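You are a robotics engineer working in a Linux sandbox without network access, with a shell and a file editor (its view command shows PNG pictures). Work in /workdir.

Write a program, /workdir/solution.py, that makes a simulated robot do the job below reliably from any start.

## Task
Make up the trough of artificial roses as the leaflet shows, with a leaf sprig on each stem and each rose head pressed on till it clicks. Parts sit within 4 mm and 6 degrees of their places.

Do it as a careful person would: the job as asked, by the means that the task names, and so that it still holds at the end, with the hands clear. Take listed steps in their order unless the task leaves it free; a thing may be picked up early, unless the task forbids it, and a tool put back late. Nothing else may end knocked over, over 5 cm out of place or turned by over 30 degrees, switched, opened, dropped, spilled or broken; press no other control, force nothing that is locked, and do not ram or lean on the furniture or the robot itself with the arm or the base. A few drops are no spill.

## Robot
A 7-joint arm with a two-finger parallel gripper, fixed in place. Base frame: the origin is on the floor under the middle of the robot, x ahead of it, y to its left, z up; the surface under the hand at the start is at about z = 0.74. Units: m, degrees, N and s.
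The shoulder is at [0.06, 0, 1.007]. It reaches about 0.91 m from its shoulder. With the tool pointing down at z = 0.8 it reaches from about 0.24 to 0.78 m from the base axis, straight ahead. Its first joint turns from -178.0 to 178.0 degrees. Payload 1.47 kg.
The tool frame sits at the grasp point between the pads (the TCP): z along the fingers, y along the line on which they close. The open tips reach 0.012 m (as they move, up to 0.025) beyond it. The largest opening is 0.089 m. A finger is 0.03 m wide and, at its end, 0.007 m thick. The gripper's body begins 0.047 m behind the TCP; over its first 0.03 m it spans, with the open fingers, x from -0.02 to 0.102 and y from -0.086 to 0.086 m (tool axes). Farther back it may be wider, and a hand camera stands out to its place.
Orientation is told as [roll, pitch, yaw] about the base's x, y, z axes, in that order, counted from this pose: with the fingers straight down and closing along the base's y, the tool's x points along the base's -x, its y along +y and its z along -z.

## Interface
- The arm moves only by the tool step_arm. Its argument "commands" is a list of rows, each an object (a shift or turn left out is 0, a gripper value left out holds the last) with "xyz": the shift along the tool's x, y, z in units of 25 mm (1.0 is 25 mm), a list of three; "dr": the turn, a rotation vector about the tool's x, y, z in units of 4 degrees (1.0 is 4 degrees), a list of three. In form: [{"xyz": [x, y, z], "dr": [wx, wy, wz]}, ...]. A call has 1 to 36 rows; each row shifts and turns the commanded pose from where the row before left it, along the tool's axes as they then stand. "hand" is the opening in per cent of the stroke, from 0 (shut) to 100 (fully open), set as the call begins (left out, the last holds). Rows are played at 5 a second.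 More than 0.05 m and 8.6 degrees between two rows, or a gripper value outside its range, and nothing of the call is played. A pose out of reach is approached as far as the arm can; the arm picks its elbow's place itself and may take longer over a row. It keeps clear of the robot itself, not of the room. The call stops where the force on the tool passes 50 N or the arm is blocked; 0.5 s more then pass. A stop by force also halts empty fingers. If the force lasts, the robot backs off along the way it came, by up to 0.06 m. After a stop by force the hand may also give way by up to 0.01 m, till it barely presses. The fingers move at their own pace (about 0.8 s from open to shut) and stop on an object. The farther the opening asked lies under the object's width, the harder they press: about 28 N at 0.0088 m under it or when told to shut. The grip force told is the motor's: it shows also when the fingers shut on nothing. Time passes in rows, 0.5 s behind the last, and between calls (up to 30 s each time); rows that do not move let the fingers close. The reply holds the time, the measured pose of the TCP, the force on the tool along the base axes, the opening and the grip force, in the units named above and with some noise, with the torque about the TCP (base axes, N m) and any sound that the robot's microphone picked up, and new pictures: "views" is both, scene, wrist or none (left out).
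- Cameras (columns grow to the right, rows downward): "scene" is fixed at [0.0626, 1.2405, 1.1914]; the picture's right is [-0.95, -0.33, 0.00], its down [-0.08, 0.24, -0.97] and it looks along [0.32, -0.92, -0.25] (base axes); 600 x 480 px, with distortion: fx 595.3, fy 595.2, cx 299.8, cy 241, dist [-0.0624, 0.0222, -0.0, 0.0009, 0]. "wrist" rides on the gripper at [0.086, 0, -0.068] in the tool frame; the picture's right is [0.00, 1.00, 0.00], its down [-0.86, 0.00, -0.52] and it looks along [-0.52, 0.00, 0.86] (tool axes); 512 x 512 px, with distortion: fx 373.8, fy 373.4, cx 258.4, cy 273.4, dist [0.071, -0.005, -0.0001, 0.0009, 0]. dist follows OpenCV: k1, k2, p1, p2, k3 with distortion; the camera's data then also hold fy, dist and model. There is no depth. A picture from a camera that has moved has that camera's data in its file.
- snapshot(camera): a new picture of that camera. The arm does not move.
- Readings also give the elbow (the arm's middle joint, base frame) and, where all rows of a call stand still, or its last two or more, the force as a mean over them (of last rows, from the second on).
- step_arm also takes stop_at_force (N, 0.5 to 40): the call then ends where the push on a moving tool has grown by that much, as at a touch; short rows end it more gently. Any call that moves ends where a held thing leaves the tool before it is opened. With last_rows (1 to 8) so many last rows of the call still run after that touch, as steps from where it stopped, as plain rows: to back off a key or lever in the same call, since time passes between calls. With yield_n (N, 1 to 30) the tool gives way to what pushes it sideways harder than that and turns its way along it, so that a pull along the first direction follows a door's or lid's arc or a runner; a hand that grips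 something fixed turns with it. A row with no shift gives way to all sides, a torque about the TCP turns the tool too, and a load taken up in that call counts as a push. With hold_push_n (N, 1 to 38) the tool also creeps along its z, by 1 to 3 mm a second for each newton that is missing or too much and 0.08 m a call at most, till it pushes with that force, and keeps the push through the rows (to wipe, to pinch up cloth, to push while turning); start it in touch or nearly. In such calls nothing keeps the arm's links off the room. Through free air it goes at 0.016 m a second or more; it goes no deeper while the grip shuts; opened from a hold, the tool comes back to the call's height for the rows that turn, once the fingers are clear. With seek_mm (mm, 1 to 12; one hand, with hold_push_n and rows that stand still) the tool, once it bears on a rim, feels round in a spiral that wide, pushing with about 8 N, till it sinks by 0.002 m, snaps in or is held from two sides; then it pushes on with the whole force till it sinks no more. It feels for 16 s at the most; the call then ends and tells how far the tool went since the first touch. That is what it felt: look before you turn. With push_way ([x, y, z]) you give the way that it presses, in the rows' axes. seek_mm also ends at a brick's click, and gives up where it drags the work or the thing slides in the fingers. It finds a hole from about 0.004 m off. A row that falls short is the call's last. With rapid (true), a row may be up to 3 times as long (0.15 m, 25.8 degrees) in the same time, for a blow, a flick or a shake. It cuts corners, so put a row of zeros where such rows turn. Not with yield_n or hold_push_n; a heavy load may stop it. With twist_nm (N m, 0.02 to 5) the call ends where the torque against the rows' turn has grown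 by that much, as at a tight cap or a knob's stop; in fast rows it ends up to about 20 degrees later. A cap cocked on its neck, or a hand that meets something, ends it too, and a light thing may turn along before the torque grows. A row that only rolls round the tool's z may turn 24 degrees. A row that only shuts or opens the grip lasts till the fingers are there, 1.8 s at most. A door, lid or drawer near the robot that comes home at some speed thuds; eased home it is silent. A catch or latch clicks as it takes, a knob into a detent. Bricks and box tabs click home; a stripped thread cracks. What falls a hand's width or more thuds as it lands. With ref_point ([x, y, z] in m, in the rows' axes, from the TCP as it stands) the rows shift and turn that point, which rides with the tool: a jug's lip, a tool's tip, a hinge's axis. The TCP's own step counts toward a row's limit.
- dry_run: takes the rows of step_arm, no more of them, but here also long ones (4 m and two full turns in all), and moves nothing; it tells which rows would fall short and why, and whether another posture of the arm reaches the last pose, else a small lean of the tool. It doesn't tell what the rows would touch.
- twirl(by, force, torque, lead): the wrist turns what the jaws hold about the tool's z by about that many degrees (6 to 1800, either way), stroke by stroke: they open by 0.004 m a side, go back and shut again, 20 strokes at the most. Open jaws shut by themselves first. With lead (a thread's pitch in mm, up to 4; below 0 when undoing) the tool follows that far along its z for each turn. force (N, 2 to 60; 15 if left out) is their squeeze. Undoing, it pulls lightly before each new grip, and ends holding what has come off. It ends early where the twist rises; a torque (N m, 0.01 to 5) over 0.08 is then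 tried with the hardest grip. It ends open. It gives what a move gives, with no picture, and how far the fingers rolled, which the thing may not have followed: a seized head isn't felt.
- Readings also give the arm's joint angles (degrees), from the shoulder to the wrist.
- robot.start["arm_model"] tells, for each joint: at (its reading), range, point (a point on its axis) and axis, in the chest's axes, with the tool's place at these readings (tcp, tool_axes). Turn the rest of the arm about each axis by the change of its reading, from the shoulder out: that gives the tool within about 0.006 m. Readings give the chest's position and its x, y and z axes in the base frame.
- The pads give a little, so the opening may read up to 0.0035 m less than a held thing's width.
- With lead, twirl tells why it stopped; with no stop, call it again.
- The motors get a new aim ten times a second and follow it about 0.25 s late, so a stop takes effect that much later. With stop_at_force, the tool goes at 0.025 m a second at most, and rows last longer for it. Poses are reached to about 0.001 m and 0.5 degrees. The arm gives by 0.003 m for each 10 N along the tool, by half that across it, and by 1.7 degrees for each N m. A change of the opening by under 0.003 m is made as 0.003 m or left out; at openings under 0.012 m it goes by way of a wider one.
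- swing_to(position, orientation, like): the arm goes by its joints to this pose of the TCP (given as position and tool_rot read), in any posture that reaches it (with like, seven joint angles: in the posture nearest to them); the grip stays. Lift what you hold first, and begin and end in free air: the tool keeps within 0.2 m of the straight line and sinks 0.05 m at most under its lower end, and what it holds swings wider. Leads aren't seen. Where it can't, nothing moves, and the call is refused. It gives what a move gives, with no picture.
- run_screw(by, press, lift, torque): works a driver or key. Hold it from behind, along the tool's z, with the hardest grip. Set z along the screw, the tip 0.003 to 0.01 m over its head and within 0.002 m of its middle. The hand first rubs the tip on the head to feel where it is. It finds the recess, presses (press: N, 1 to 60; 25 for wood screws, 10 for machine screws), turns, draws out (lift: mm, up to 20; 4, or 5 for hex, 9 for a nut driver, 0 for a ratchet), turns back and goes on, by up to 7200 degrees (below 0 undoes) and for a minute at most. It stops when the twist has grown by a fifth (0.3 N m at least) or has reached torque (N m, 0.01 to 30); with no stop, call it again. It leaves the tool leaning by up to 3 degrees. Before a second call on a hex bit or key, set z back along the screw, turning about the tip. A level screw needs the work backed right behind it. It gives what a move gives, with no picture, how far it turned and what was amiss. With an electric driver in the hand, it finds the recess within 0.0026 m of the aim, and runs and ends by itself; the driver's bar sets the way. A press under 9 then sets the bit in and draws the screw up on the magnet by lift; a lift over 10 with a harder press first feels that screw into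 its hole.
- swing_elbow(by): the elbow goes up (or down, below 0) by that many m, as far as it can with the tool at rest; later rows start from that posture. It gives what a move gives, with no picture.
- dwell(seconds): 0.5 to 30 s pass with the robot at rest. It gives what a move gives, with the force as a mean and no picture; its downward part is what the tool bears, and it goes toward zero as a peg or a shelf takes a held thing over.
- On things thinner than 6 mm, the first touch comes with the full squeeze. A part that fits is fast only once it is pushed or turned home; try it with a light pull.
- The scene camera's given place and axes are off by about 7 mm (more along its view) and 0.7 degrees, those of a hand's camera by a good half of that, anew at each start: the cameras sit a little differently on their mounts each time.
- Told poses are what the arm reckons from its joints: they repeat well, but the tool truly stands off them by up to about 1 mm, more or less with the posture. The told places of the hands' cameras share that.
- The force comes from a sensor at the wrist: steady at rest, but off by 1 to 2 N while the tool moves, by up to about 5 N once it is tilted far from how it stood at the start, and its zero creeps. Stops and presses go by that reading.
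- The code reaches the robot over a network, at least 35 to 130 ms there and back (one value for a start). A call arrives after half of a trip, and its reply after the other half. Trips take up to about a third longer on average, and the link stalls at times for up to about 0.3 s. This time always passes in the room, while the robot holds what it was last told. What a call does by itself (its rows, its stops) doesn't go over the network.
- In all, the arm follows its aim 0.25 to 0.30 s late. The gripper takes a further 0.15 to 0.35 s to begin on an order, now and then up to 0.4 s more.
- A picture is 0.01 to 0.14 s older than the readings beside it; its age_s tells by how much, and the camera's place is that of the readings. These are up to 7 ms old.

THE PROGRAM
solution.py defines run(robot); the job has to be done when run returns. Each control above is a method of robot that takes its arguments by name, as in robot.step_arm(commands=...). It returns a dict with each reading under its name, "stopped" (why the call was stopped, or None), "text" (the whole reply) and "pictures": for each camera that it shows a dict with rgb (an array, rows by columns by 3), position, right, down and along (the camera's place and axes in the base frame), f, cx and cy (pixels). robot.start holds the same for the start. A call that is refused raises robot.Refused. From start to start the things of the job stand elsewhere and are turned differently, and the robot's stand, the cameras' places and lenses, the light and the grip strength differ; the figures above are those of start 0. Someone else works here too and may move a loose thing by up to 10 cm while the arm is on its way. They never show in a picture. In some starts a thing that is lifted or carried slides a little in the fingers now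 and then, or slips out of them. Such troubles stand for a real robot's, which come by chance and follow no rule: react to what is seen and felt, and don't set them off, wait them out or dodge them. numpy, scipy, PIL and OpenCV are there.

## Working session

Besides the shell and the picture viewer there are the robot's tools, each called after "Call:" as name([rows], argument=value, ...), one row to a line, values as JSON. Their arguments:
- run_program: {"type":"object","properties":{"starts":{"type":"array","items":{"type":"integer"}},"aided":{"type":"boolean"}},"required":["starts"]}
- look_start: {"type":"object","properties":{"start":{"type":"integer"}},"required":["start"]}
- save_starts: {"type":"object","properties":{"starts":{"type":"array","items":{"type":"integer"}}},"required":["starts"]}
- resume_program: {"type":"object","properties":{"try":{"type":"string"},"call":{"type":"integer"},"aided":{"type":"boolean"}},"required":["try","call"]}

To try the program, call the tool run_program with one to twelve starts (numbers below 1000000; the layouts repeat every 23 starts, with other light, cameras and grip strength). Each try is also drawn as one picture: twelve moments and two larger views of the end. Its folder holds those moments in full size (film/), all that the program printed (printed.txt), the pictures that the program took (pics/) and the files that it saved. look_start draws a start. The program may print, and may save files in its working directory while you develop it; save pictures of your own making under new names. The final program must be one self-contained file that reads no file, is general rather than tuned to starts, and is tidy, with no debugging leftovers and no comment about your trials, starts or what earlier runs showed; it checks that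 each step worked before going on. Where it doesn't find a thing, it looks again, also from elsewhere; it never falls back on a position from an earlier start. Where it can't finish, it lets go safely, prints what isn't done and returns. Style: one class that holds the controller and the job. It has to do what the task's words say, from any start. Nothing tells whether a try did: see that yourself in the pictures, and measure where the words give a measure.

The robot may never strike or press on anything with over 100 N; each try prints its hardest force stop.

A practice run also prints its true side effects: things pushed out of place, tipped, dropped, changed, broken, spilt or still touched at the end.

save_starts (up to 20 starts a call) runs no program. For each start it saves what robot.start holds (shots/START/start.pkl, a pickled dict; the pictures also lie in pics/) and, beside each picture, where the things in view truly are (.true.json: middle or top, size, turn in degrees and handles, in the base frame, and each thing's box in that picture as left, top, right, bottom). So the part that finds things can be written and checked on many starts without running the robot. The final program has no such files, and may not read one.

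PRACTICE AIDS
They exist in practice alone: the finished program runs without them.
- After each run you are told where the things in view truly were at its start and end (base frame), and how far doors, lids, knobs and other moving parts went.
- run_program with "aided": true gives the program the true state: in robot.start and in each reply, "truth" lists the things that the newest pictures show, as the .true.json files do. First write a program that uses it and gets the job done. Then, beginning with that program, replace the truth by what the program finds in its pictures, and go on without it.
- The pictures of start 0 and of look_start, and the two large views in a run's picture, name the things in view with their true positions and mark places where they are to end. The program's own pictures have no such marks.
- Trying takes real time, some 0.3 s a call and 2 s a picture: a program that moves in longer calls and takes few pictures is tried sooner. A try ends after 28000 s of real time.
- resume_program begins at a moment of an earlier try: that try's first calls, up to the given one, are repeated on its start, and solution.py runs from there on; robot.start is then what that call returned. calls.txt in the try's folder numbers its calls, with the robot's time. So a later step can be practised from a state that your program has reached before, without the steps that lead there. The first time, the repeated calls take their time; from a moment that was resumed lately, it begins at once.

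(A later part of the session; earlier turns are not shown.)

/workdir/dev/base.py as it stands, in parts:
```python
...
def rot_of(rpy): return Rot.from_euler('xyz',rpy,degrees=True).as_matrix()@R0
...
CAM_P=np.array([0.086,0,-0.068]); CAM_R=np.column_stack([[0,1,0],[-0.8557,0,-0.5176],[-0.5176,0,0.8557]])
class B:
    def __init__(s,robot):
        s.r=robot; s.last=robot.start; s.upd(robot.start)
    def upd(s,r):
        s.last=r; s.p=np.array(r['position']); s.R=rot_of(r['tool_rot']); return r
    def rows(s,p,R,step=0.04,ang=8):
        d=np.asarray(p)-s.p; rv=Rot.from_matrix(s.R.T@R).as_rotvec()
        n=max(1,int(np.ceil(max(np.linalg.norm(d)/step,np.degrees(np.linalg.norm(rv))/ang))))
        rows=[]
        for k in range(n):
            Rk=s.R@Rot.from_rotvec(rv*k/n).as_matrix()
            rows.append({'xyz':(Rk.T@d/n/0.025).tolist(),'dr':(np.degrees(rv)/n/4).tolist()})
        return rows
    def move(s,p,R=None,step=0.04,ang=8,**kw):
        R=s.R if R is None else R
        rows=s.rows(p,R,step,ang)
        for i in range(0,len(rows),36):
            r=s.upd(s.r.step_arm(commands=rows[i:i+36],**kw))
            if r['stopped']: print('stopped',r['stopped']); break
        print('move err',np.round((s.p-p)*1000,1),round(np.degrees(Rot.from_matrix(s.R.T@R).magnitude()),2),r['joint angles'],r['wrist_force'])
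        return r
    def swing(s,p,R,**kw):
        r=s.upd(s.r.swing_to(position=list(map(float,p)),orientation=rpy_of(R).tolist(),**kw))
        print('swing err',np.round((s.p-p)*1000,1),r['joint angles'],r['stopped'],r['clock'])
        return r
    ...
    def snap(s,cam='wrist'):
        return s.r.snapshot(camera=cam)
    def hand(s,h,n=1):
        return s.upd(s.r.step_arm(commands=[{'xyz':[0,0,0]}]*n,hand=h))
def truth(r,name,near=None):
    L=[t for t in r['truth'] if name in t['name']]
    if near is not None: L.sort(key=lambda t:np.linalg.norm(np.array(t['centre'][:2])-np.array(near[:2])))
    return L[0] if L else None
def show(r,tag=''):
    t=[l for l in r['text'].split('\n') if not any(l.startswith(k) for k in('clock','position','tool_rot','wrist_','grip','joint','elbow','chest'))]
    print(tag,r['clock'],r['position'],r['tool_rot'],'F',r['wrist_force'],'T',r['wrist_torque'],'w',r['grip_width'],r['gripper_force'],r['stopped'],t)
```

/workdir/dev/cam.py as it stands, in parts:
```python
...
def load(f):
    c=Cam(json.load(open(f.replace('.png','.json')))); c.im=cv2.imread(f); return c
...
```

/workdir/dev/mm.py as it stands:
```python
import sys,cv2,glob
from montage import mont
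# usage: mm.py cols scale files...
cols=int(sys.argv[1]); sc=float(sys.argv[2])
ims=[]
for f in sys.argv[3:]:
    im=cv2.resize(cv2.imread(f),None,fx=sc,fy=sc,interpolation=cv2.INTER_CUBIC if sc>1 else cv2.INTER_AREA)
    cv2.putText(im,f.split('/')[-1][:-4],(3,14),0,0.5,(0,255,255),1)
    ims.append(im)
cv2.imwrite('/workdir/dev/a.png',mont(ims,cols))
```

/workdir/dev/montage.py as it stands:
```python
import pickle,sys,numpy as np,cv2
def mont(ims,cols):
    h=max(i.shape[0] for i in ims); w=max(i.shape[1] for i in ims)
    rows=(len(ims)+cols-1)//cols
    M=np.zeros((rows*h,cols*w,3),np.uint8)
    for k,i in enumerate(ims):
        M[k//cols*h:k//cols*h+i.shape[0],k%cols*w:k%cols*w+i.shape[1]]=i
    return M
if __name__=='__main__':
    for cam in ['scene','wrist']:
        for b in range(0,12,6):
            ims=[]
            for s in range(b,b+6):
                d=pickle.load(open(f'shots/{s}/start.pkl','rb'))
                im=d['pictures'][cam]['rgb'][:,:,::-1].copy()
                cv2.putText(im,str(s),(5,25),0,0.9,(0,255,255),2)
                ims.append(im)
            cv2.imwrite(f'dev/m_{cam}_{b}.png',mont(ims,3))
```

Call:
run_program(starts=[0], aided=true)

```text
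start 0: the program ran to its end; ended at 34 s after 38 calls; force stops 0; side effects: none; picture: runs/006_start0/film.png
truly, at the start (base frame, m): white flower trough middle [0.558, 0.047, 0.777], turned -88.0 degrees; short stem middle [0.479, 0.288, 0.814], turned -87.0 degrees; leaf sprig middle [0.473, -0.054, 0.75], turned -87.0 degrees; medium stem middle [0.54, 0.291, 0.826], turned -87.0 degrees; leaf sprig middle [0.383, -0.044, 0.75], turned -45.0 degrees; long stem middle [0.66, 0.298, 0.839], turned -87.0 degrees; leaf sprig middle [0.361, -0.127, 0.75], turned 16.0 degrees; medium stem middle [0.599, 0.294, 0.826], turned -87.0 degrees; leaf sprig middle [0.395, -0.253, 0.75], turned -142.0 degrees; short stem middle [0.418, 0.285, 0.813], turned -87.0 degrees; white rose head middle [0.379, 0.088, 0.762], turned 45.0 degrees; pink rose head middle [0.344, 0.17, 0.762], turned -109.0 degrees; purple rose head middle [0.699, 0.395, 0.762], turned -5.0 degrees; pink rose head middle [0.473, 0.166, 0.762], turned -176.0 degrees; white rose head middle [0.335, 0.394, 0.762], turned 80.0 degrees; leaf peg board middle [0.484, -0.193, 0.752], turned -85.0 degrees
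truly, at the end (base frame, m): white flower trough middle [0.558, 0.047, 0.777], turned -88.0 degrees; short stem middle [0.48, 0.289, 0.813], turned -87.0 degrees; leaf sprig middle [0.473, -0.054, 0.75], turned -87.0 degrees; medium stem middle [0.542, 0.291, 0.826], turned -87.0 degrees; leaf sprig middle [0.383, -0.044, 0.75], turned -45.0 degrees; long stem middle [0.558, 0.047, 0.866], turned -83.0 degrees; leaf sprig middle [0.361, -0.127, 0.75], turned 16.0 degrees; medium stem middle [0.602, 0.294, 0.826], turned -87.0 degrees; leaf sprig middle [0.395, -0.253, 0.75], turned -142.0 degrees; short stem middle [0.42, 0.285, 0.813], turned -87.0 degrees; leaf sprig middle [0.662, 0.028, 0.75], turned 151.0 degrees; white rose head middle [0.379, 0.088, 0.762], turned 45.0 degrees; pink rose head middle [0.344, 0.17, 0.762], turned -109.0 degrees; purple rose head middle [0.699, 0.395, 0.762], turned -5.0 degrees; pink rose head middle [0.473, 0.166, 0.762], turned -176.0 degrees; white rose head middle [0.335, 0.394, 0.762], turned 80.0 degrees
22 [-16.3, 7.4, 22.9, 112.4, -3.4, 60.6, 98.1] [0.1, 0.1, -0.2]
ins 24.4 [0.5581, 0.0486, 0.9453] [-0.2, 0.1, 90.0] F [0.1, 0.1, -0.2] T [-0.02, 0.01, 0.0] w 0.0059 26.8 None []
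move err [ 0.  -0.3  0.1] 0.4 [-16.4, 7.8, 22.8, 112.8, -3.0, 60.1, 97.7] [0.3, 0.1, -0.1]
ins 25.2 [0.5581, 0.0483, 0.9404] [0.0, -0.4, 90.0] F [0.3, 0.1, -0.1] T [0.0, 0.03, 0.0] w 0.0059 27.3 None []
move err [1.1 0.6 3.7] 0.24 [-16.1, 8.3, 22.8, 112.3, -3.8, 60.3, 98.3] [-0.8, 0.7, 5.4]
ins 26.0 [0.5592, 0.0489, 0.9391] [0.2, 0.1, 90.1] F [-0.8, 0.7, 5.4] T [0.05, 0.1, 0.0] w 0.0059 27.0 None []
move err [0.8 0.1 4.9] 0.41 [-15.9, 8.5, 22.7, 112.1, -4.0, 60.3, 98.9] [-3.2, 0.0, 13.7]
ins 26.8 [0.56, 0.049, 0.939] [0.2, 0.2, 89.7] F [-3.2, 0.0, 13.7] T [-0.03, 0.32, -0.01] w 0.0059 26.4 None []
move err [ 0.4 -0.6  4.9] 0.24 [-16.1, 8.4, 22.7, 112.3, -3.6, 59.9, 98.0] [-4.5, -0.4, 20.3]
ins 27.6 [0.5604, 0.0484, 0.9389] [-0.1, -0.1, 90.2] F [-4.5, -0.4, 20.3] T [-0.12, 0.58, -0.01] w 0.0059 27.2 None []
move err [0.3 0.5 1.5] 0.3 [-15.9, 8.8, 22.6, 112.4, -3.9, 59.6, 98.7] [-5.4, 0.4, 23.3]
ins 28.5 [0.5607, 0.0489, 0.9354] [0.0, 0.0, 89.7] F [-5.4, 0.4, 23.3] T [-0.06, 0.66, -0.03] w 0.0064 27.2 None []
move err [ 0.3  0.  -0.6] 0.3 [-15.8, 9.4, 22.5, 112.6, -4.3, 59.1, 98.4] [-4.7, -0.4, 23.1]
ins 29.3 [0.561, 0.0489, 0.9298] [0.2, 0.1, 90.2] F [-4.7, -0.4, 23.1] T [-0.04, 0.71, -0.02] w 0.0064 27.4 None []
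move err [-0.1  0.1  0.8] 0.32 [-15.7, 9.5, 22.5, 113.3, -4.4, 58.1, 99.0] [-5.8, -0.1, 23.8]
ins 30.1 [0.5609, 0.049, 0.9256] [0.0, 0.1, 89.7] F [-5.8, -0.1, 23.8] T [-0.03, 0.79, -0.02] w 0.0064 26.9 None []
move err [ 0.6 -0.4  4.8] 0.36 [-15.9, 9.6, 22.4, 113.2, -4.1, 57.9, 98.2] [-8.4, -0.7, 31.6]
ins 30.9 [0.5615, 0.0486, 0.9254] [0.0, -0.2, 90.3] F [-8.4, -0.7, 31.6] T [-0.12, 0.9, -0.02] w 0.0068 27.0 None []
{'name': 'long stem', 'centre': [0.56, 0.047, 0.866], 'size': [0.011, 0.011, 0.185], 'yaw': -83.0, 'tilt': 2, 'foot_top_z': [0.774, 0.959]} {'name': 'white flower trough', 'centre': [0.558, 0.047, 0.777], 'size': [0.335, 0.08, 0.074], 'yaw': -88.0, 'tilt': 0, 'foot_top_z': [0.74, 0.814]}
 33.3 [0.5609, 0.0489, 0.9256] [0.8, -0.2, 90.3] F [0.2, 0.2, 0.0] T [-0.03, 0.02, -0.01] w 0.0361 0.0 None ['mean force: [-0.14, 0.13, 0.27]']
move err [ -4.1  -0.8 -20.9] 1.04 [-15.8, 5.4, 22.1, 111.6, -2.4, 62.4, 97.6] [0.3, 0.0, -0.4]
{'name': 'long stem', 'centre': [0.558, 0.047, 0.866], 'size': [0.011, 0.011, 0.185], 'yaw': -83.0, 'tilt': 0, 'foot_top_z': [0.774, 0.959]}
```

```bash
cd /workdir; cut -c1-220 runs/006_start0/printed.txt | head -36; python3 dev/mm.py 4 0.8 $(ls runs/006_start0/pics/*.png | tail -n +3)
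```

```text
move err [-0.2  0.5  0.2] 0.25 [-18.2, -7.7, 16.9, 103.2, 2.1, 84.1, 88.2] [-0.3, 0.1, 0.3]
move err [-0.5  0.5 -1.9] 0.32 [17.6, 49.7, 22.9, 40.6, -17.2, 92.3, 122.2] [0.0, 0.5, -1.7]
move err [ 0.9 -1.4  1.7] 0.14 [14.7, 46.6, 22.9, 54.1, -16.6, 82.0, 123.3] [0.0, -0.2, 0.0]
{'name': 'long stem', 'centre': [0.66, 0.298, 0.839], 'size': [0.011, 0.011, 0.185], 'yaw': -87.0, 'tilt': 2, 'foot_top_z': [0.746, 0.931]}
move err [-0.4  0.2 -0.4] 0.17 [12.4, 47.5, 25.4, 60.2, -19.0, 76.1, 125.0] [0.1, 0.1, 0.1]
shut 9.8 [0.6604, 0.2988, 0.9113] [0.1, 0.0, 90.0] F [-1.1, -0.3, 0.3] T [-0.04, 0.18, 0.0] w 0.0059 26.6 None ['mean force: [-0.56, -0.01, 0.18]']
{'name': 'long stem', 'centre': [0.66, 0.298, 0.839], 'size': [0.011, 0.011, 0.185], 'yaw': -86.0, 'tilt': 1, 'foot_top_z': [0.746, 0.931]}
move err [ 0.4 -0.4 -0.5] 0.2 [12.5, 47.1, 25.4, 59.0, -18.5, 77.4, 124.6] [-0.7, 0.5, -0.6]
lift 11.0 [0.6608, 0.2984, 0.9228] [0.0, -0.2, 90.0] F [-0.7, 0.5, -0.6] T [0.04, 0.11, 0.0] w 0.0059 27.1 None []
move err [0.2 0.1 0.8] 0.22 [13.0, 46.8, 25.2, 57.2, -18.4, 79.2, 124.4] [0.4, 0.2, -0.2]
lift 12.3 [0.661, 0.2985, 0.9356] [-0.2, -0.1, 90.0] F [0.4, 0.2, -0.2] T [-0.04, 0.05, 0.0] w 0.0059 26.6 None []
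move err [-0.1  0.  -0.3] 0.14 [13.6, 46.9, 25.1, 55.1, -18.2, 81.2, 124.1] [0.1, 0.1, -0.4]
lift 13.5 [0.6609, 0.2985, 0.9473] [-0.1, -0.1, 90.0] F [0.1, 0.1, -0.4] T [-0.01, 0.01, 0.0] w 0.0059 27.0 None []
move err [0.1 0.2 0.3] 0.24 [19.0, 52.3, 23.1, 34.2, -18.3, 95.8, 121.7] [0.3, 0.0, -0.2]
{'name': 'long stem', 'centre': [0.661, 0.298, 0.935], 'size': [0.011, 0.011, 0.185], 'yaw': -85.0, 'tilt': 1, 'foot_top_z': [0.842, 1.027]}
off [ 0.     -0.0007 -0.0726]
move err [-0.8 -0.2 -1.1] 0.17 [-17.0, 4.8, 23.5, 105.1, -2.2, 70.6, 97.0] [0.1, -0.1, -0.2]
move err [0.  0.3 0.4] 0.32 [-16.9, 5.7, 23.2, 107.6, -2.1, 67.2, 97.1] [0.3, 0.1, -0.4]
move err [0.6 0.6 0.4] 0.22 [-16.7, 5.8, 23.3, 108.2, -2.7, 66.4, 97.6] [0.0, 0.0, -0.2]
ins 18.7 [0.5586, 0.0486, 0.9808] [-0.1, 0.2, 90.0] F [0.0, 0.0, -0.2] T [0.01, -0.01, 0.0] w 0.0059 26.5 None []
move err [-0.5  0.  -0.9] 0.2 [-16.6, 6.1, 23.2, 108.9, -2.8, 65.6, 97.6] [0.0, 0.0, 0.1]
ins 19.5 [0.5581, 0.0486, 0.9749] [0.0, 0.2, 90.0] F [0.0, 0.0, 0.1] T [0.01, -0.01, -0.01] w 0.0059 27.1 None []
move err [ 0.6 -0.7  0.5] 0.28 [-16.7, 6.5, 23.1, 109.1, -2.6, 65.1, 97.4] [0.1, -0.4, 0.1]
ins 20.3 [0.5587, 0.0479, 0.9704] [0.2, -0.2, 90.0] F [0.1, -0.4, 0.1] T [-0.1, 0.05, 0.0] w 0.0059 27.2 None []
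move err [-0.3  0.   0. ] 0.36 [-16.7, 6.3, 23.0, 110.3, -2.4, 63.7, 97.2] [-0.2, -0.1, 0.0]
ins 21.1 [0.5584, 0.0479, 0.9654] [-0.2, -0.3, 90.0] F [-0.2, -0.1, 0.0] T [-0.02, 0.09, 0.0] w 0.0059 27.0 None []
move err [-0.3  0.5  0. ] 0.22 [-16.5, 6.6, 23.1, 110.8, -3.0, 62.9, 97.8] [-0.2, -0.2, 0.1]
ins 21.9 [0.5581, 0.0484, 0.9604] [-0.2, 0.1, 90.0] F [-0.2, -0.2, 0.1] T [0.06, 0.09, -0.01] w 0.0059 27.1 None []
move err [ 0.4  0.4 -0.3] 0.28 [-16.3, 7.2, 23.0, 110.9, -3.4, 62.7, 98.1] [0.2, 0.1, -0.2]
ins 22.7 [0.5585, 0.0488, 0.9551] [0.2, 0.2, 90.0] F [0.2, 0.1, -0.2] T [0.02, -0.05, 0.0] w 0.0059 27.3 None []
move err [-0.5  0.2 -0.3] 0.14 [-16.3, 7.3, 22.9, 111.8, -3.4, 61.5, 98.0] [-0.5, -0.2, -0.3]
ins 23.6 [0.558, 0.049, 0.9498] [-0.1, 0.1, 90.0] F [-0.5, -0.2, -0.3] T [-0.01, -0.01, 0.0] w 0.0059 26.6 None []
move err [ 0.1 -0.4  0.5] 0.22 [-16.3, 7.4, 22.9, 112.4, -3.4, 60.6, 98.1] [0.1, 0.1, -0.2]
ins 24.4 [0.5581, 0.0486, 0.9453] [-0.2, 0.1, 90.0] F [0.1, 0.1, -0.2] T [-0.02, 0.01, 0.0] w 0.0059 26.8 None []
move err [ 0.  -0.3  0.1] 0.4 [-16.4, 7.8, 22.8, 112.8, -3.0, 60.1, 97.7] [0.3, 0.1, -0.1]
ins 25.2 [0.5581, 0.0483, 0.9404] [0.0, -0.4, 90.0] F [0.3, 0.1, -0.1] T [0.0, 0.03, 0.0] w 0.0059 27.3 None []
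```

View /workdir/dev/a.png

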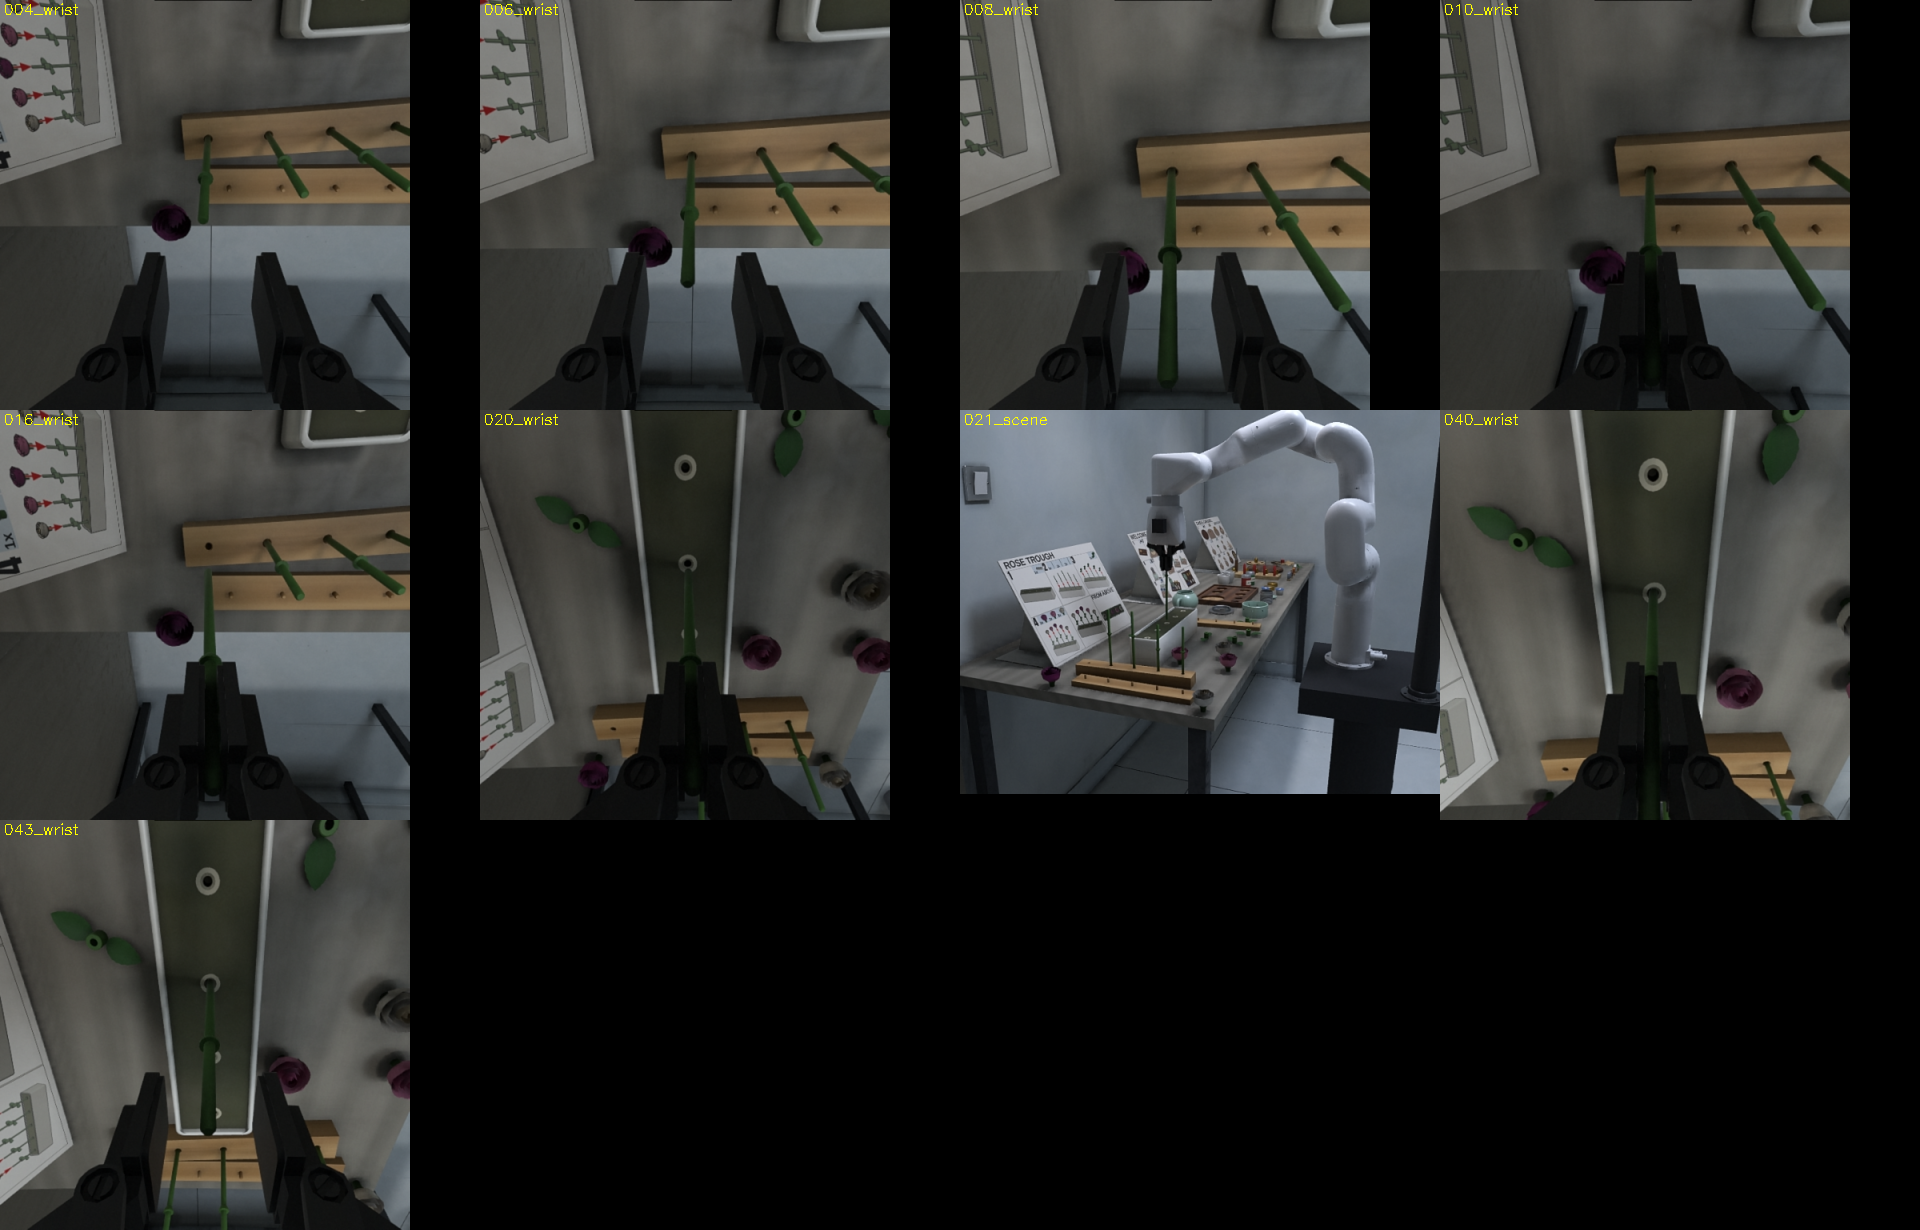

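```bash
cd /workdir; python3 - <<'E'
s=open('dev/base.py').read()
s=s.replace("s.r=robot; s.last=robot.start; s.upd(robot.start)","s.r=robot; s.last=robot.start; s.upd(robot.start); s.cp,s.cR=s.p,s.R")
s=s.replace("d=np.asarray(p)-s.p; rv=Rot.from_matrix(s.R.T@R).as_rotvec()","d=np.asarray(p)-s.cp; rv=Rot.from_matrix(s.cR.T@R).as_rotvec()")
s=s.replace("Rk=s.R@Rot","Rk=s.cR@Rot")
s=s.replace("R=s.R if R is None else R","R=s.cR if R is None else R")
s=s.replace("        print('move err'","        s.cp,s.cR=(s.p,s.R) if r['stopped'] else (np.array(p,float),R)\n        if s.verbose: print('move err'")
s=s.replace("        print('swing err'","        s.cp,s.cR=np.array(p,float),R\n        print('swing err'")
s=s.replace("class B:\n","class B:\n    verbose=False\n")
s=s.replace("    print(tag,r['clock'],r['position'],r['tool_rot'],'F',r['wrist_force'],'T',r['wrist_torque'],'w',r['grip_width'],r['gripper_force'],r['stopped'],t)","    print(tag,r['clock'],*r['position'],r['tool_rot'],'F',*r['wrist_force'],'w',r['grip_width'],r['gripper_force'],r['stopped'] or '',t or '')")
s+='''
def tt(t): return t and (t['centre'],t['yaw'],t['tilt'],t['foot_top_z'])
'''
open('dev/base.py','w').write(s)
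E
cat > solution.py <<'E'
import sys,os
sys.path.insert(0,'/workdir/dev')
def run(robot):
    from base import B,np,frame,rot_of,unit,truth,show,tt
    b=B(robot)
    R=rot_of([0,0,93])
    show(b.move([0.558,0.047,1.02],R)); show(b.hand(40)); show(b.hand(40)); show(robot.dwell(seconds=1))
    show(b.move([0.473,-0.054,1.02],R));
    show(b.move([0.473,-0.054,0.82],R,hand=35)); b.snap()
    show(b.move([0.473,-0.054,0.775],R)); b.snap()
    show(b.hand(0),'shut'); r=b.snap(); print(tt(truth(r,'sprig',b.p)))
    show(b.move([0.473,-0.054,1.01],R)); r=b.snap(); t=truth(r,'sprig',b.p); print(tt(t))
    R=rot_of([0,0,182])
    show(b.move([0.558,0.047,1.005],R)); r=b.snap();  t=truth(r,'sprig',b.p); print(tt(t),tt(truth(r,'long')))
    for k in range(18):
        r=b.move(b.cp+[0,0,-0.004],R,stop_at_force=4); show(r,'ins')
        if r['stopped'] or r['wrist_force'][2]>6: break
    r=b.snap(); print(tt(truth(r,'sprig',b.p)),tt(truth(r,'long')))
    show(b.hand(35))
    show(b.move([0.558,0.047,1.03],R)); r=b.snap(); print(tt(truth(r,'sprig',b.p)),tt(truth(r,'long')))
    R=rot_of([0,0,92])
    show(b.move([0.379,0.088,1.03],R,hand=75))
    show(b.move([0.379,0.088,0.775],R)); b.snap()
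    show(b.hand(0),'shut'); r=b.snap(); print(tt(truth(r,'white rose',b.p)))
    show(b.move([0.379,0.088,1.01],R)); r=b.snap(); print(tt(truth(r,'white rose',b.p)))
    show(b.move([0.558,0.047,1.005],R)); r=b.snap(); print(tt(truth(r,'white rose',b.p)))
    for k in range(22):
        r=b.move(b.cp+[0,0,-0.002],R); show(r,'ins')
        if r['stopped'] or r['wrist_force'][2]>25: break
    r=b.snap(); print(tt(truth(r,'white rose',b.p)),tt(truth(r,'long')))
    show(b.hand(75))
    show(b.move([0.558,0.047,1.05],R)); r=b.snap(); print(tt(truth(r,'white rose',b.p)),tt(truth(r,'long')))
    b.snap('scene')
E
```

```text
(no output)
```

Call:
resume_program(try="006_start0", call=37, aided=true)

```text
start 0: the program ran to its end; ended at 101 s after 72 calls; force stops 0; side effects: none; picture: runs/007_start0/film.png
truly, at the start (base frame, m): white flower trough middle [0.558, 0.047, 0.777], turned -88.0 degrees; short stem middle [0.479, 0.288, 0.814], turned -87.0 degrees; leaf sprig middle [0.473, -0.054, 0.75], turned -87.0 degrees; medium stem middle [0.54, 0.291, 0.826], turned -87.0 degrees; leaf sprig middle [0.383, -0.044, 0.75], turned -45.0 degrees; long stem middle [0.66, 0.298, 0.839], turned -87.0 degrees; leaf sprig middle [0.361, -0.127, 0.75], turned 16.0 degrees; medium stem middle [0.599, 0.294, 0.826], turned -87.0 degrees; leaf sprig middle [0.395, -0.253, 0.75], turned -142.0 degrees; short stem middle [0.418, 0.285, 0.813], turned -87.0 degrees; white rose head middle [0.379, 0.088, 0.762], turned 45.0 degrees; pink rose head middle [0.344, 0.17, 0.762], turned -109.0 degrees; purple rose head middle [0.699, 0.395, 0.762], turned -5.0 degrees; pink rose head middle [0.473, 0.166, 0.762], turned -176.0 degrees; white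 rose head middle [0.335, 0.394, 0.762], turned 80.0 degrees; leaf peg board middle [0.484, -0.193, 0.752], turned -85.0 degrees
truly, at the end (base frame, m): white flower trough middle [0.558, 0.047, 0.777], turned -88.0 degrees; short stem middle [0.48, 0.289, 0.813], turned -87.0 degrees; leaf sprig middle [0.561, 0.048, 0.911], turned 3.0 degrees; medium stem middle [0.542, 0.291, 0.826], turned -87.0 degrees; leaf sprig middle [0.383, -0.044, 0.75], turned -45.0 degrees; long stem middle [0.56, 0.048, 0.867], turned -83.0 degrees; leaf sprig middle [0.361, -0.127, 0.75], turned 16.0 degrees; medium stem middle [0.602, 0.294, 0.826], turned -87.0 degrees; leaf sprig middle [0.395, -0.253, 0.75], turned -142.0 degrees; short stem middle [0.42, 0.285, 0.813], turned -87.0 degrees; leaf sprig middle [0.662, 0.028, 0.75], turned 151.0 degrees; white rose head middle [0.562, 0.048, 0.969], turned 47.0 degrees; pink rose head middle [0.344, 0.17, 0.762], turned -109.0 degrees; purple rose head middle [0.699, 0.395, 0.762], turned -5.0 degrees; pink rose head middle [0.473, 0.166, 0.762], turned -176.0 degrees; white rose head middle [0.335, 0.394, 0.762], turned 80.0 degrees
 -0.1 0.1 -0.1 w 0.0411 27.6  ['mean force: [-0.02, 0.08, -0.01]']
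([0.378, 0.088, 0.762], 46.0, 1, [0.74, 0.784])
 75.8 0.3783 0.088 1.0099 [-0.1, 0.1, 92.3] F 0.0 0.4 -0.5 w 0.0411 27.5  
([0.379, 0.088, 0.997], 46.0, 1, [0.975, 1.02])
 78.3 0.5576 0.0474 1.0054 [-0.1, 0.2, 92.3] F -0.1 0.0 -0.4 w 0.0411 27.7  
([0.558, 0.047, 0.993], 46.0, 1, [0.97, 1.015])
ins 79.2 0.5577 0.0475 1.0029 [-0.1, 0.1, 92.2] F 0.1 0.3 -0.2 w 0.0411 27.1  
ins 80.2 0.5577 0.0474 1.0019 [-0.1, 0.2, 92.2] F 0.0 0.1 -0.2 w 0.0411 27.9  
ins 81.0 0.5577 0.0473 0.9997 [-0.1, 0.1, 92.2] F 0.1 0.1 -0.3 w 0.0411 27.7  
ins 81.8 0.5576 0.0474 0.9976 [-0.1, 0.1, 92.2] F 0.0 0.1 -0.4 w 0.0411 27.9  
ins 82.6 0.5575 0.0474 0.9956 [-0.1, 0.1, 92.3] F 0.1 0.2 -0.2 w 0.0411 27.6  
ins 83.4 0.5575 0.0474 0.9932 [-0.1, 0.1, 92.2] F 0.1 0.2 -0.2 w 0.0411 28.0  
ins 84.2 0.5575 0.0473 0.9913 [-0.1, 0.2, 92.2] F 0.1 0.3 -0.1 w 0.0411 27.7  
ins 85.0 0.5574 0.0475 0.989 [-0.1, 0.2, 92.2] F 0.0 0.1 -0.3 w 0.0411 27.9  
ins 86.0 0.5572 0.0474 0.9872 [-0.1, 0.2, 92.2] F 0.0 0.2 -0.1 w 0.0411 27.8  
ins 86.8 0.5575 0.0474 0.986 [-0.1, 0.2, 92.2] F 0.0 0.1 -0.3 w 0.0411 28.0  
ins 87.7 0.5576 0.0476 0.9839 [-0.1, 0.1, 92.2] F 0.0 0.0 -0.3 w 0.0411 27.5  
ins 88.5 0.5581 0.0477 0.9835 [-0.3, 0.2, 92.2] F 0.1 0.1 2.3 w 0.0411 28.0  
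ins 89.3 0.5583 0.048 0.9835 [-0.5, 0.2, 92.2] F -0.1 0.0 5.6 w 0.0411 28.0  
ins 90.2 0.5588 0.0475 0.9835 [-0.5, 0.2, 92.2] F -0.2 0.1 6.9 w 0.0411 28.1  
ins 91.0 0.5586 0.0477 0.983 [-0.6, 0.2, 92.2] F -0.2 0.0 10.0 w 0.0411 27.8  
ins 91.8 0.5596 0.0485 0.9831 [-0.7, 0.3, 92.2] F -0.1 -0.1 12.5 w 0.0411 28.2  
ins 92.6 0.5597 0.0476 0.9828 [-0.9, 0.2, 92.2] F 0.0 0.1 15.2 w 0.0411 27.4  
ins 93.4 0.5601 0.0479 0.9818 [-0.9, 0.3, 92.2] F -0.3 0.0 17.0 w 0.0411 27.8  ['heard: snap']
ins 94.2 0.5604 0.0481 0.9817 [-1.1, 0.3, 92.2] F -0.2 -0.1 19.6 w 0.0411 27.6  
ins 95.0 0.5616 0.0481 0.9813 [-1.3, 0.3, 92.2] F -0.1 0.1 21.9 w 0.0411 27.7  
ins 95.8 0.5623 0.0482 0.9808 [-1.5, 0.3, 92.2] F 0.4 0.2 24.4 w 0.0407 27.3  
ins 96.7 0.5628 0.0479 0.9807 [-1.7, 0.3, 92.2] F 0.4 0.2 25.8 w 0.0407 27.7  
([0.562, 0.047, 0.969], 46.0, 1, [0.946, 0.992]) ([0.56, 0.047, 0.866], -83.0, 1, [0.773, 0.959])
 98.7 0.5632 0.0479 0.9803 [-1.7, 0.3, 92.2] F 0.2 0.2 -0.2 w 0.0664 0.0  ['mean force: [-0.08, 0.09, 0.48]']
 100.7 0.5577 0.0468 1.0499 [-0.1, 0.2, 92.2] F 0.0 0.1 -0.4 w 0.0664 0.0  
([0.562, 0.048, 0.969], 47.0, 1, [0.947, 0.992]) ([0.56, 0.048, 0.867], -83.0, 1, [0.774, 0.959])
```

```bash
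cd /workdir; cut -c1-150 runs/007_start0/printed.txt | head -42; python3 dev/mm.py 5 0.75 $(ls runs/007_start0/pics/*wrist.png | tail -n 13)
```

```text
 35.5 0.5583 0.0469 1.0198 [0.1, 0.0, 93.3] F 0.2 -0.3 -0.4 w 0.0361 0.0  
 36.4 0.5583 0.0474 1.0205 [0.1, 0.0, 93.3] F 0.2 0.0 -0.2 w 0.0361 0.0  ['mean force: [0.1, 0.05, -0.19]']
 37.2 0.5583 0.0474 1.0205 [0.1, 0.0, 93.3] F 0.1 0.2 -0.2 w 0.0361 0.0  ['mean force: [0.11, 0.08, -0.19]']
 38.7 0.5583 0.0474 1.0205 [0.1, 0.0, 93.3] F 0.1 0.1 -0.3 w 0.0361 0.0  ['mean force: [0.12, 0.1, -0.22]']
 40.1 0.4733 -0.0541 1.0207 [-0.1, -0.1, 93.3] F 0.2 0.1 -0.1 w 0.0361 0.1  
 42.0 0.4749 -0.0537 0.8207 [0.1, -0.1, 93.3] F 0.1 0.3 0.0 w 0.0308 0.0  
 43.1 0.4754 -0.0536 0.781 [-1.3, 0.0, 93.3] F -5.4 1.5 12.2 w 0.0304 0.1  
shut 44.6 0.4777 -0.0534 0.7807 [-0.6, 0.1, 93.4] F 2.3 0.7 8.8 w 0.0141 27.9  ['mean force: [-0.16, 0.54, 9.6]']
([0.478, -0.053, 0.75], -87.0, 0, [0.74, 0.76])
 46.7 0.4743 -0.0544 1.0103 [0.2, 0.0, 93.3] F 0.2 0.0 -0.2 w 0.0141 28.1  
([0.474, -0.055, 0.98], -87.0, 1, [0.97, 0.99])
 49.8 0.5585 0.047 1.0064 [-0.1, 0.0, -177.6] F 0.1 0.1 -0.5 w 0.0141 27.5  
([0.559, 0.047, 0.976], 2.0, 0, [0.966, 0.986]) ([0.558, 0.047, 0.866], -83.0, 0, [0.774, 0.959])
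ins 50.7 0.5587 0.0471 1.0018 [-0.1, 0.0, -177.7] F 0.1 0.1 -0.1 w 0.0141 27.7  
ins 51.5 0.5588 0.0472 0.9981 [-0.1, 0.0, -177.8] F 0.1 0.0 -0.3 w 0.0141 27.8  
ins 52.3 0.5592 0.0471 0.9946 [-0.1, 0.0, -177.8] F 0.1 0.2 -0.1 w 0.0141 27.6  
ins 53.1 0.5589 0.0471 0.99 [-0.1, 0.0, -177.8] F 0.1 0.1 -0.1 w 0.0141 28.1  
ins 53.9 0.5585 0.0472 0.9858 [-0.1, 0.0, -177.8] F 0.1 0.0 0.0 w 0.0141 27.5  
ins 54.9 0.5588 0.0472 0.9822 [-0.1, 0.0, -177.8] F 0.1 0.0 -0.1 w 0.0141 28.6  
ins 55.7 0.5588 0.0472 0.9776 [-0.1, 0.0, -177.8] F 0.0 0.0 -0.1 w 0.0141 28.0  
ins 56.5 0.5586 0.0472 0.9739 [-0.1, 0.0, -177.8] F 0.2 0.1 -0.2 w 0.0141 28.6  
ins 57.4 0.5587 0.0472 0.97 [-0.1, 0.0, -177.8] F 0.3 0.1 -0.1 w 0.0141 28.1  
ins 58.2 0.5589 0.0472 0.9665 [-0.1, 0.0, -177.8] F 0.2 0.1 -0.1 w 0.0141 27.7  
ins 59.0 0.5588 0.047 0.962 [-0.1, 0.0, -177.8] F 0.3 -0.1 -0.2 w 0.0141 27.1  
ins 59.8 0.5592 0.0471 0.9577 [-0.1, 0.0, -177.8] F 0.2 0.0 -0.2 w 0.0141 28.1  
ins 60.6 0.5584 0.0468 0.9539 [-0.1, 0.0, -177.8] F 0.2 0.2 0.1 w 0.0141 28.1  
ins 61.4 0.559 0.0471 0.9497 [-0.1, 0.0, -177.8] F 0.1 0.0 -0.1 w 0.0141 28.3  
ins 62.2 0.5592 0.0471 0.9468 [-0.1, 0.0, -177.8] F 0.1 0.1 0.0 w 0.0141 28.1  
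ins 63.1 0.5588 0.0471 0.9421 [-0.1, 0.0, -177.8] F 0.1 0.1 -0.2 w 0.0141 28.0  
stopped stopped in row 1: the force on the tool changed by as much as was asked; the commanded pose now lies on the row's line, as far along as the to
ins 64.2 0.559 0.047 0.9418 [-0.1, 0.0, -177.8] F 0.3 0.1 0.0 w 0.0141 28.4 stopped in row 1: the force on the tool changed by as much as was asked; t
([0.559, 0.047, 0.911], 2.0, 0, [0.901, 0.921]) ([0.559, 0.047, 0.866], -83.0, 0, [0.774, 0.959])
 65.5 0.559 0.0471 0.9417 [-0.1, 0.0, -177.8] F 0.2 0.1 -0.2 w 0.0308 0.0  ['mean force: [0.23, 0.19, -0.14]']
 66.7 0.5574 0.047 1.0291 [-0.2, 0.0, -177.8] F 0.2 0.5 -0.6 w 0.0308 0.0  
([0.559, 0.047, 0.911], 2.0, 0, [0.901, 0.921]) ([0.558, 0.047, 0.866], -83.0, 0, [0.774, 0.959])
 69.8 0.3781 0.0882 1.0286 [-0.2, 0.2, 92.1] F 0.2 0.1 -0.1 w 0.0669 0.1  
 71.9 0.3784 0.088 0.7746 [0.0, 0.2, 92.3] F 0.1 -0.2 0.0 w 0.0669 0.0  
shut 73.9 0.3782 0.0879 0.775 [-0.1, 0.2, 92.2] F -0.1 0.1 -0.1 w 0.0411 27.6  ['mean force: [-0.02, 0.08, -0.01]']
([0.378, 0.088, 0.762], 46.0, 1, [0.74, 0.784])
 75.8 0.3783 0.088 1.0099 [-0.1, 0.1, 92.3] F 0.0 0.4 -0.5 w 0.0411 27.5  
([0.379, 0.088, 0.997], 46.0, 1, [0.975, 1.02])
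 78.3 0.5576 0.0474 1.0054 [-0.1, 0.2, 92.3] F -0.1 0.0 -0.4 w 0.0411 27.7  
```

View /workdir/dev/a.png

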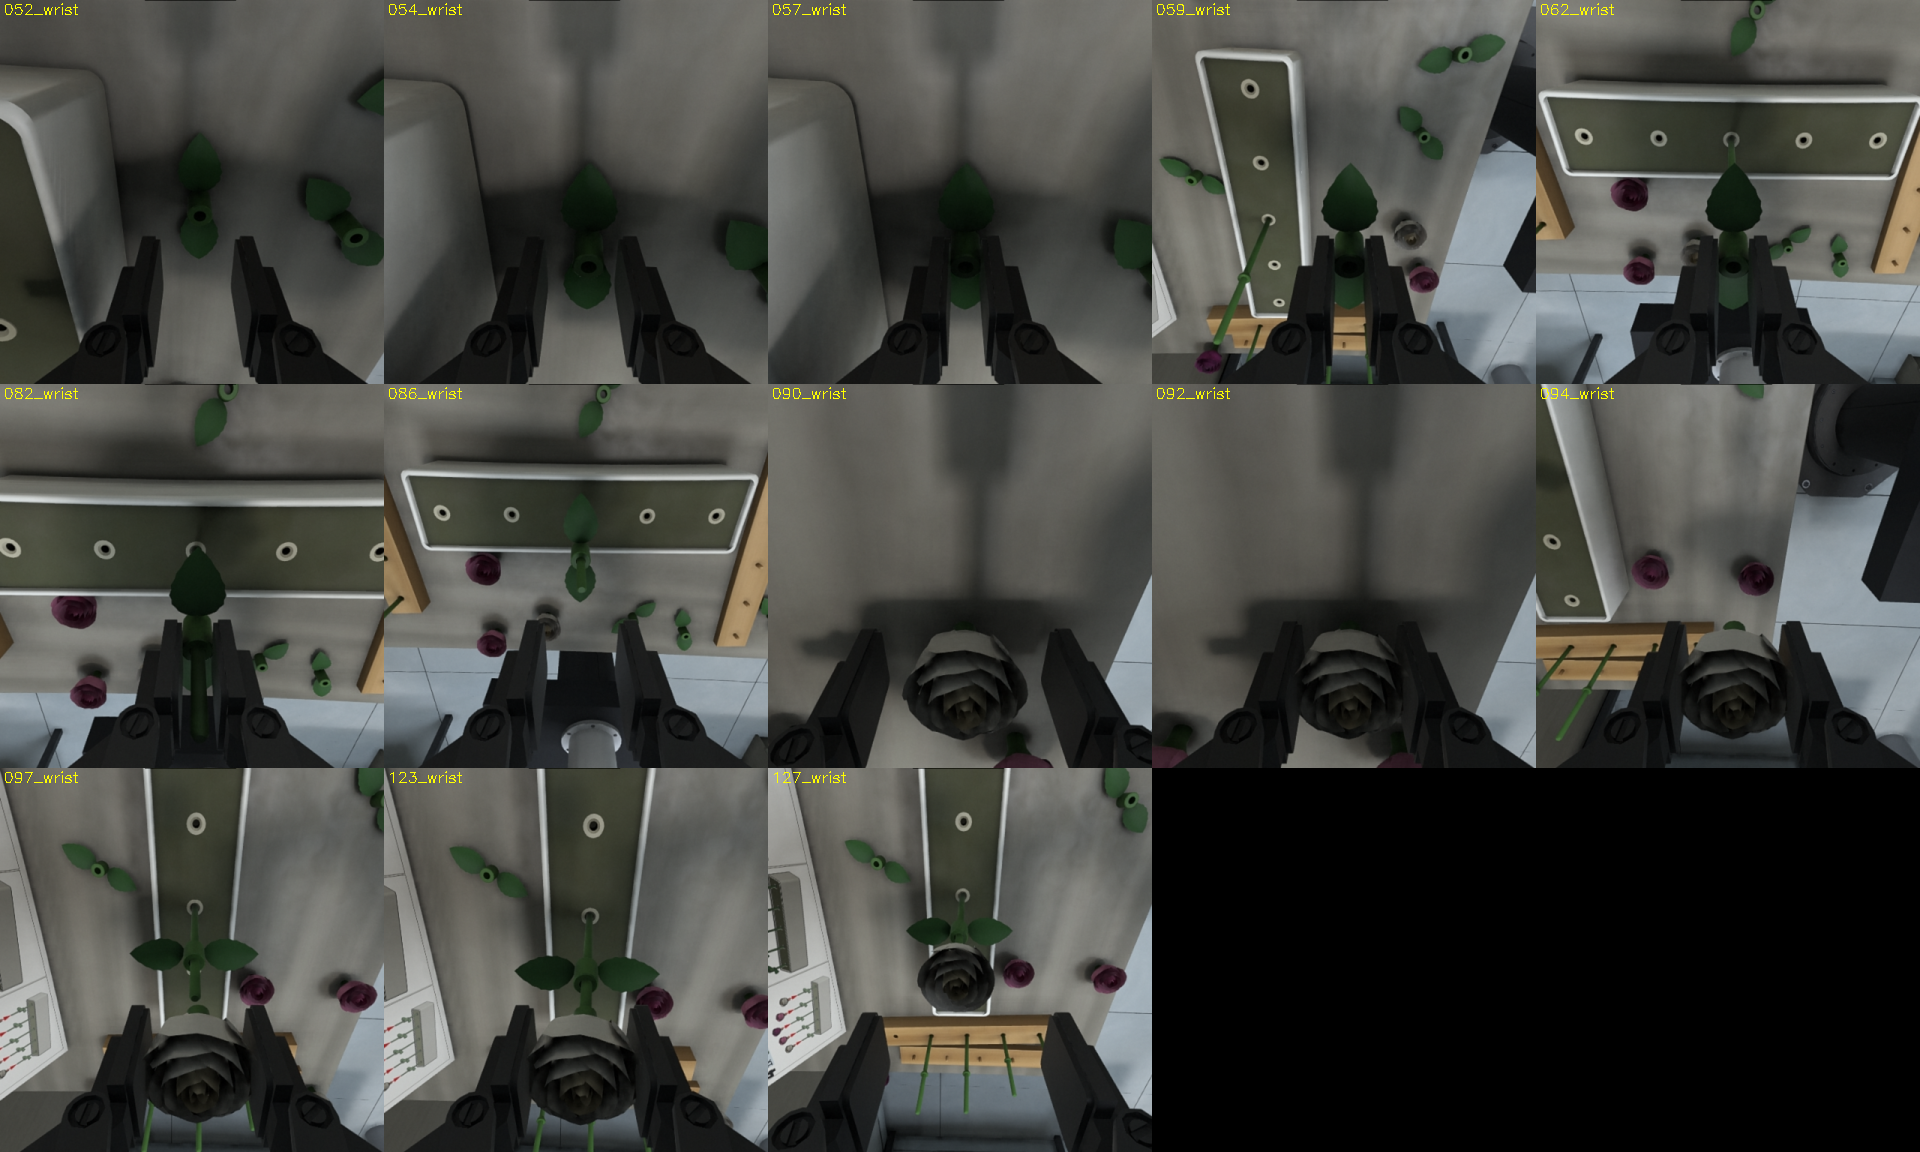

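```bash
cd /workdir; grep -h stopped runs/007_start0/printed.txt | head -1
python3 - <<'E'
import pickle,numpy as np,json,cv2
from scipy.spatial.transform import Rotation as Rot
D=[pickle.load(open(f'shots/{s}/start.pkl','rb')) for s in range(23)]
def fk(m,q):
    R=np.eye(3);p=np.zeros(3)
    for a,pt,d in zip(m['axis'],m['point'],np.radians(np.array(q)-m['at'])):
        r=Rot.from_rotvec(np.array(a)/np.linalg.norm(a)*d).as_matrix()
        p=p+R@(np.array(pt)-r@pt);R=R@r
    return R@m['tcp']+p,R@np.array(m['tool_axes']).T
for d in D[:8]:
    p,R=fk(D[0]['arm_model'],d['arm_model']['at']); w=d['pictures']['wrist']
    T=np.array(d['arm_model']['tool_axes']).T
    print(np.round((p+d['chest position']-d['position'])*1000,1),np.round(T.T@(w['position']-d['position'])*1000,1),np.round(T.T@w['along'],3),w['f'],w['cx'],w['cy'],w['dist'][:2],w['rgb'].shape,d['pictures']['scene']['f'])
for s,d in enumerate(D):
    L=[t for c in('scene','wrist') for t in json.load(open(f'shots/{s}/pics/000_{c}.true.json'))['things']]
    az=[np.degrees(np.arctan2(t['centre'][1],t['centre'][0]-.06)) for t in L]
    print(s,'%d..%d'%(min(az),max(az)),end='; ')
a=cv2.imread('runs/006_start0/pics/021_scene.png')[30:210,190:320]
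ims=[a,D[0]['pictures']['scene']['rgb'][20:200,300:430,::-1],D[4]['pictures']['scene']['rgb'][10:190,60:190,::-1],D[5]['pictures']['scene']['rgb'][0:180,150:280,::-1]]
cv2.imwrite('dev/a.png',cv2.resize(np.hstack(ims),None,fx=3,fy=3,interpolation=cv2.INTER_CUBIC))
E
```

```text
stopped stopped in row 1: the force on the tool changed by as much as was asked; the commanded pose now lies on the row's line, as far along as the tool got
[0.  0.  0.3] [ 86.1   0.2 -69. ] [-0.518  0.001  0.856] 373.8 258.4 273.4 [ 0.071 -0.005] (512, 512, 3) 595.3
[-0.1 -0.5 -0.2] [ 87.1   0.1 -68.9] [-0.517 -0.     0.856] 373.8 258.4 273.4 [ 0.071 -0.005] (512, 512, 3) 504.7
[-0.2 -0.1 -0.1] [ 86.3   0.3 -68.5] [-0.518  0.001  0.856] 373.8 258.4 273.4 [ 0.071 -0.005] (512, 512, 3) 482.8
[-0.2  0.2 -0.1] [ 87.1   0.2 -68.3] [-0.516  0.001  0.857] 373.8 258.4 273.4 [ 0.071 -0.005] (512, 512, 3) 565.3
[ 0.2 -0.2  0. ] [ 86.9  -0.5 -68.9] [-0.517 -0.     0.856] 373.8 258.4 273.4 [ 0.071 -0.005] (512, 512, 3) 505.2
[-0.3 -0.1 -0. ] [ 86.2  -0.4 -68.7] [-0.52  -0.     0.854] 373.8 258.4 273.4 [ 0.071 -0.005] (512, 512, 3) 498.1
[-0.2  0.  -0. ] [ 86.2   0.3 -68.8] [-0.515 -0.001  0.857] 373.8 258.4 273.4 [ 0.071 -0.005] (512, 512, 3) 455.4
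[-0.1 -0.1  0.2] [ 86.8   0.3 -68.9] [-0.516  0.001  0.856] 373.8 258.4 273.4 [ 0.071 -0.005] (512, 512, 3) 556.1
0 -37..55; 1 19..103; 2 -2..74; 3 0..67; 4 -11..59; 5 16..90; 6 16..94; 7 20..85; 8 28..92; 9 14..92; 10 21..93; 11 12..76; 12 35..96; 13 15..91; 14 30..90; 15 11..96; 16 13..86; 17 -30..54; 18 20..92; 19 -37..56; 20 -16..55; 21 8..87; 22 9..79; 
```

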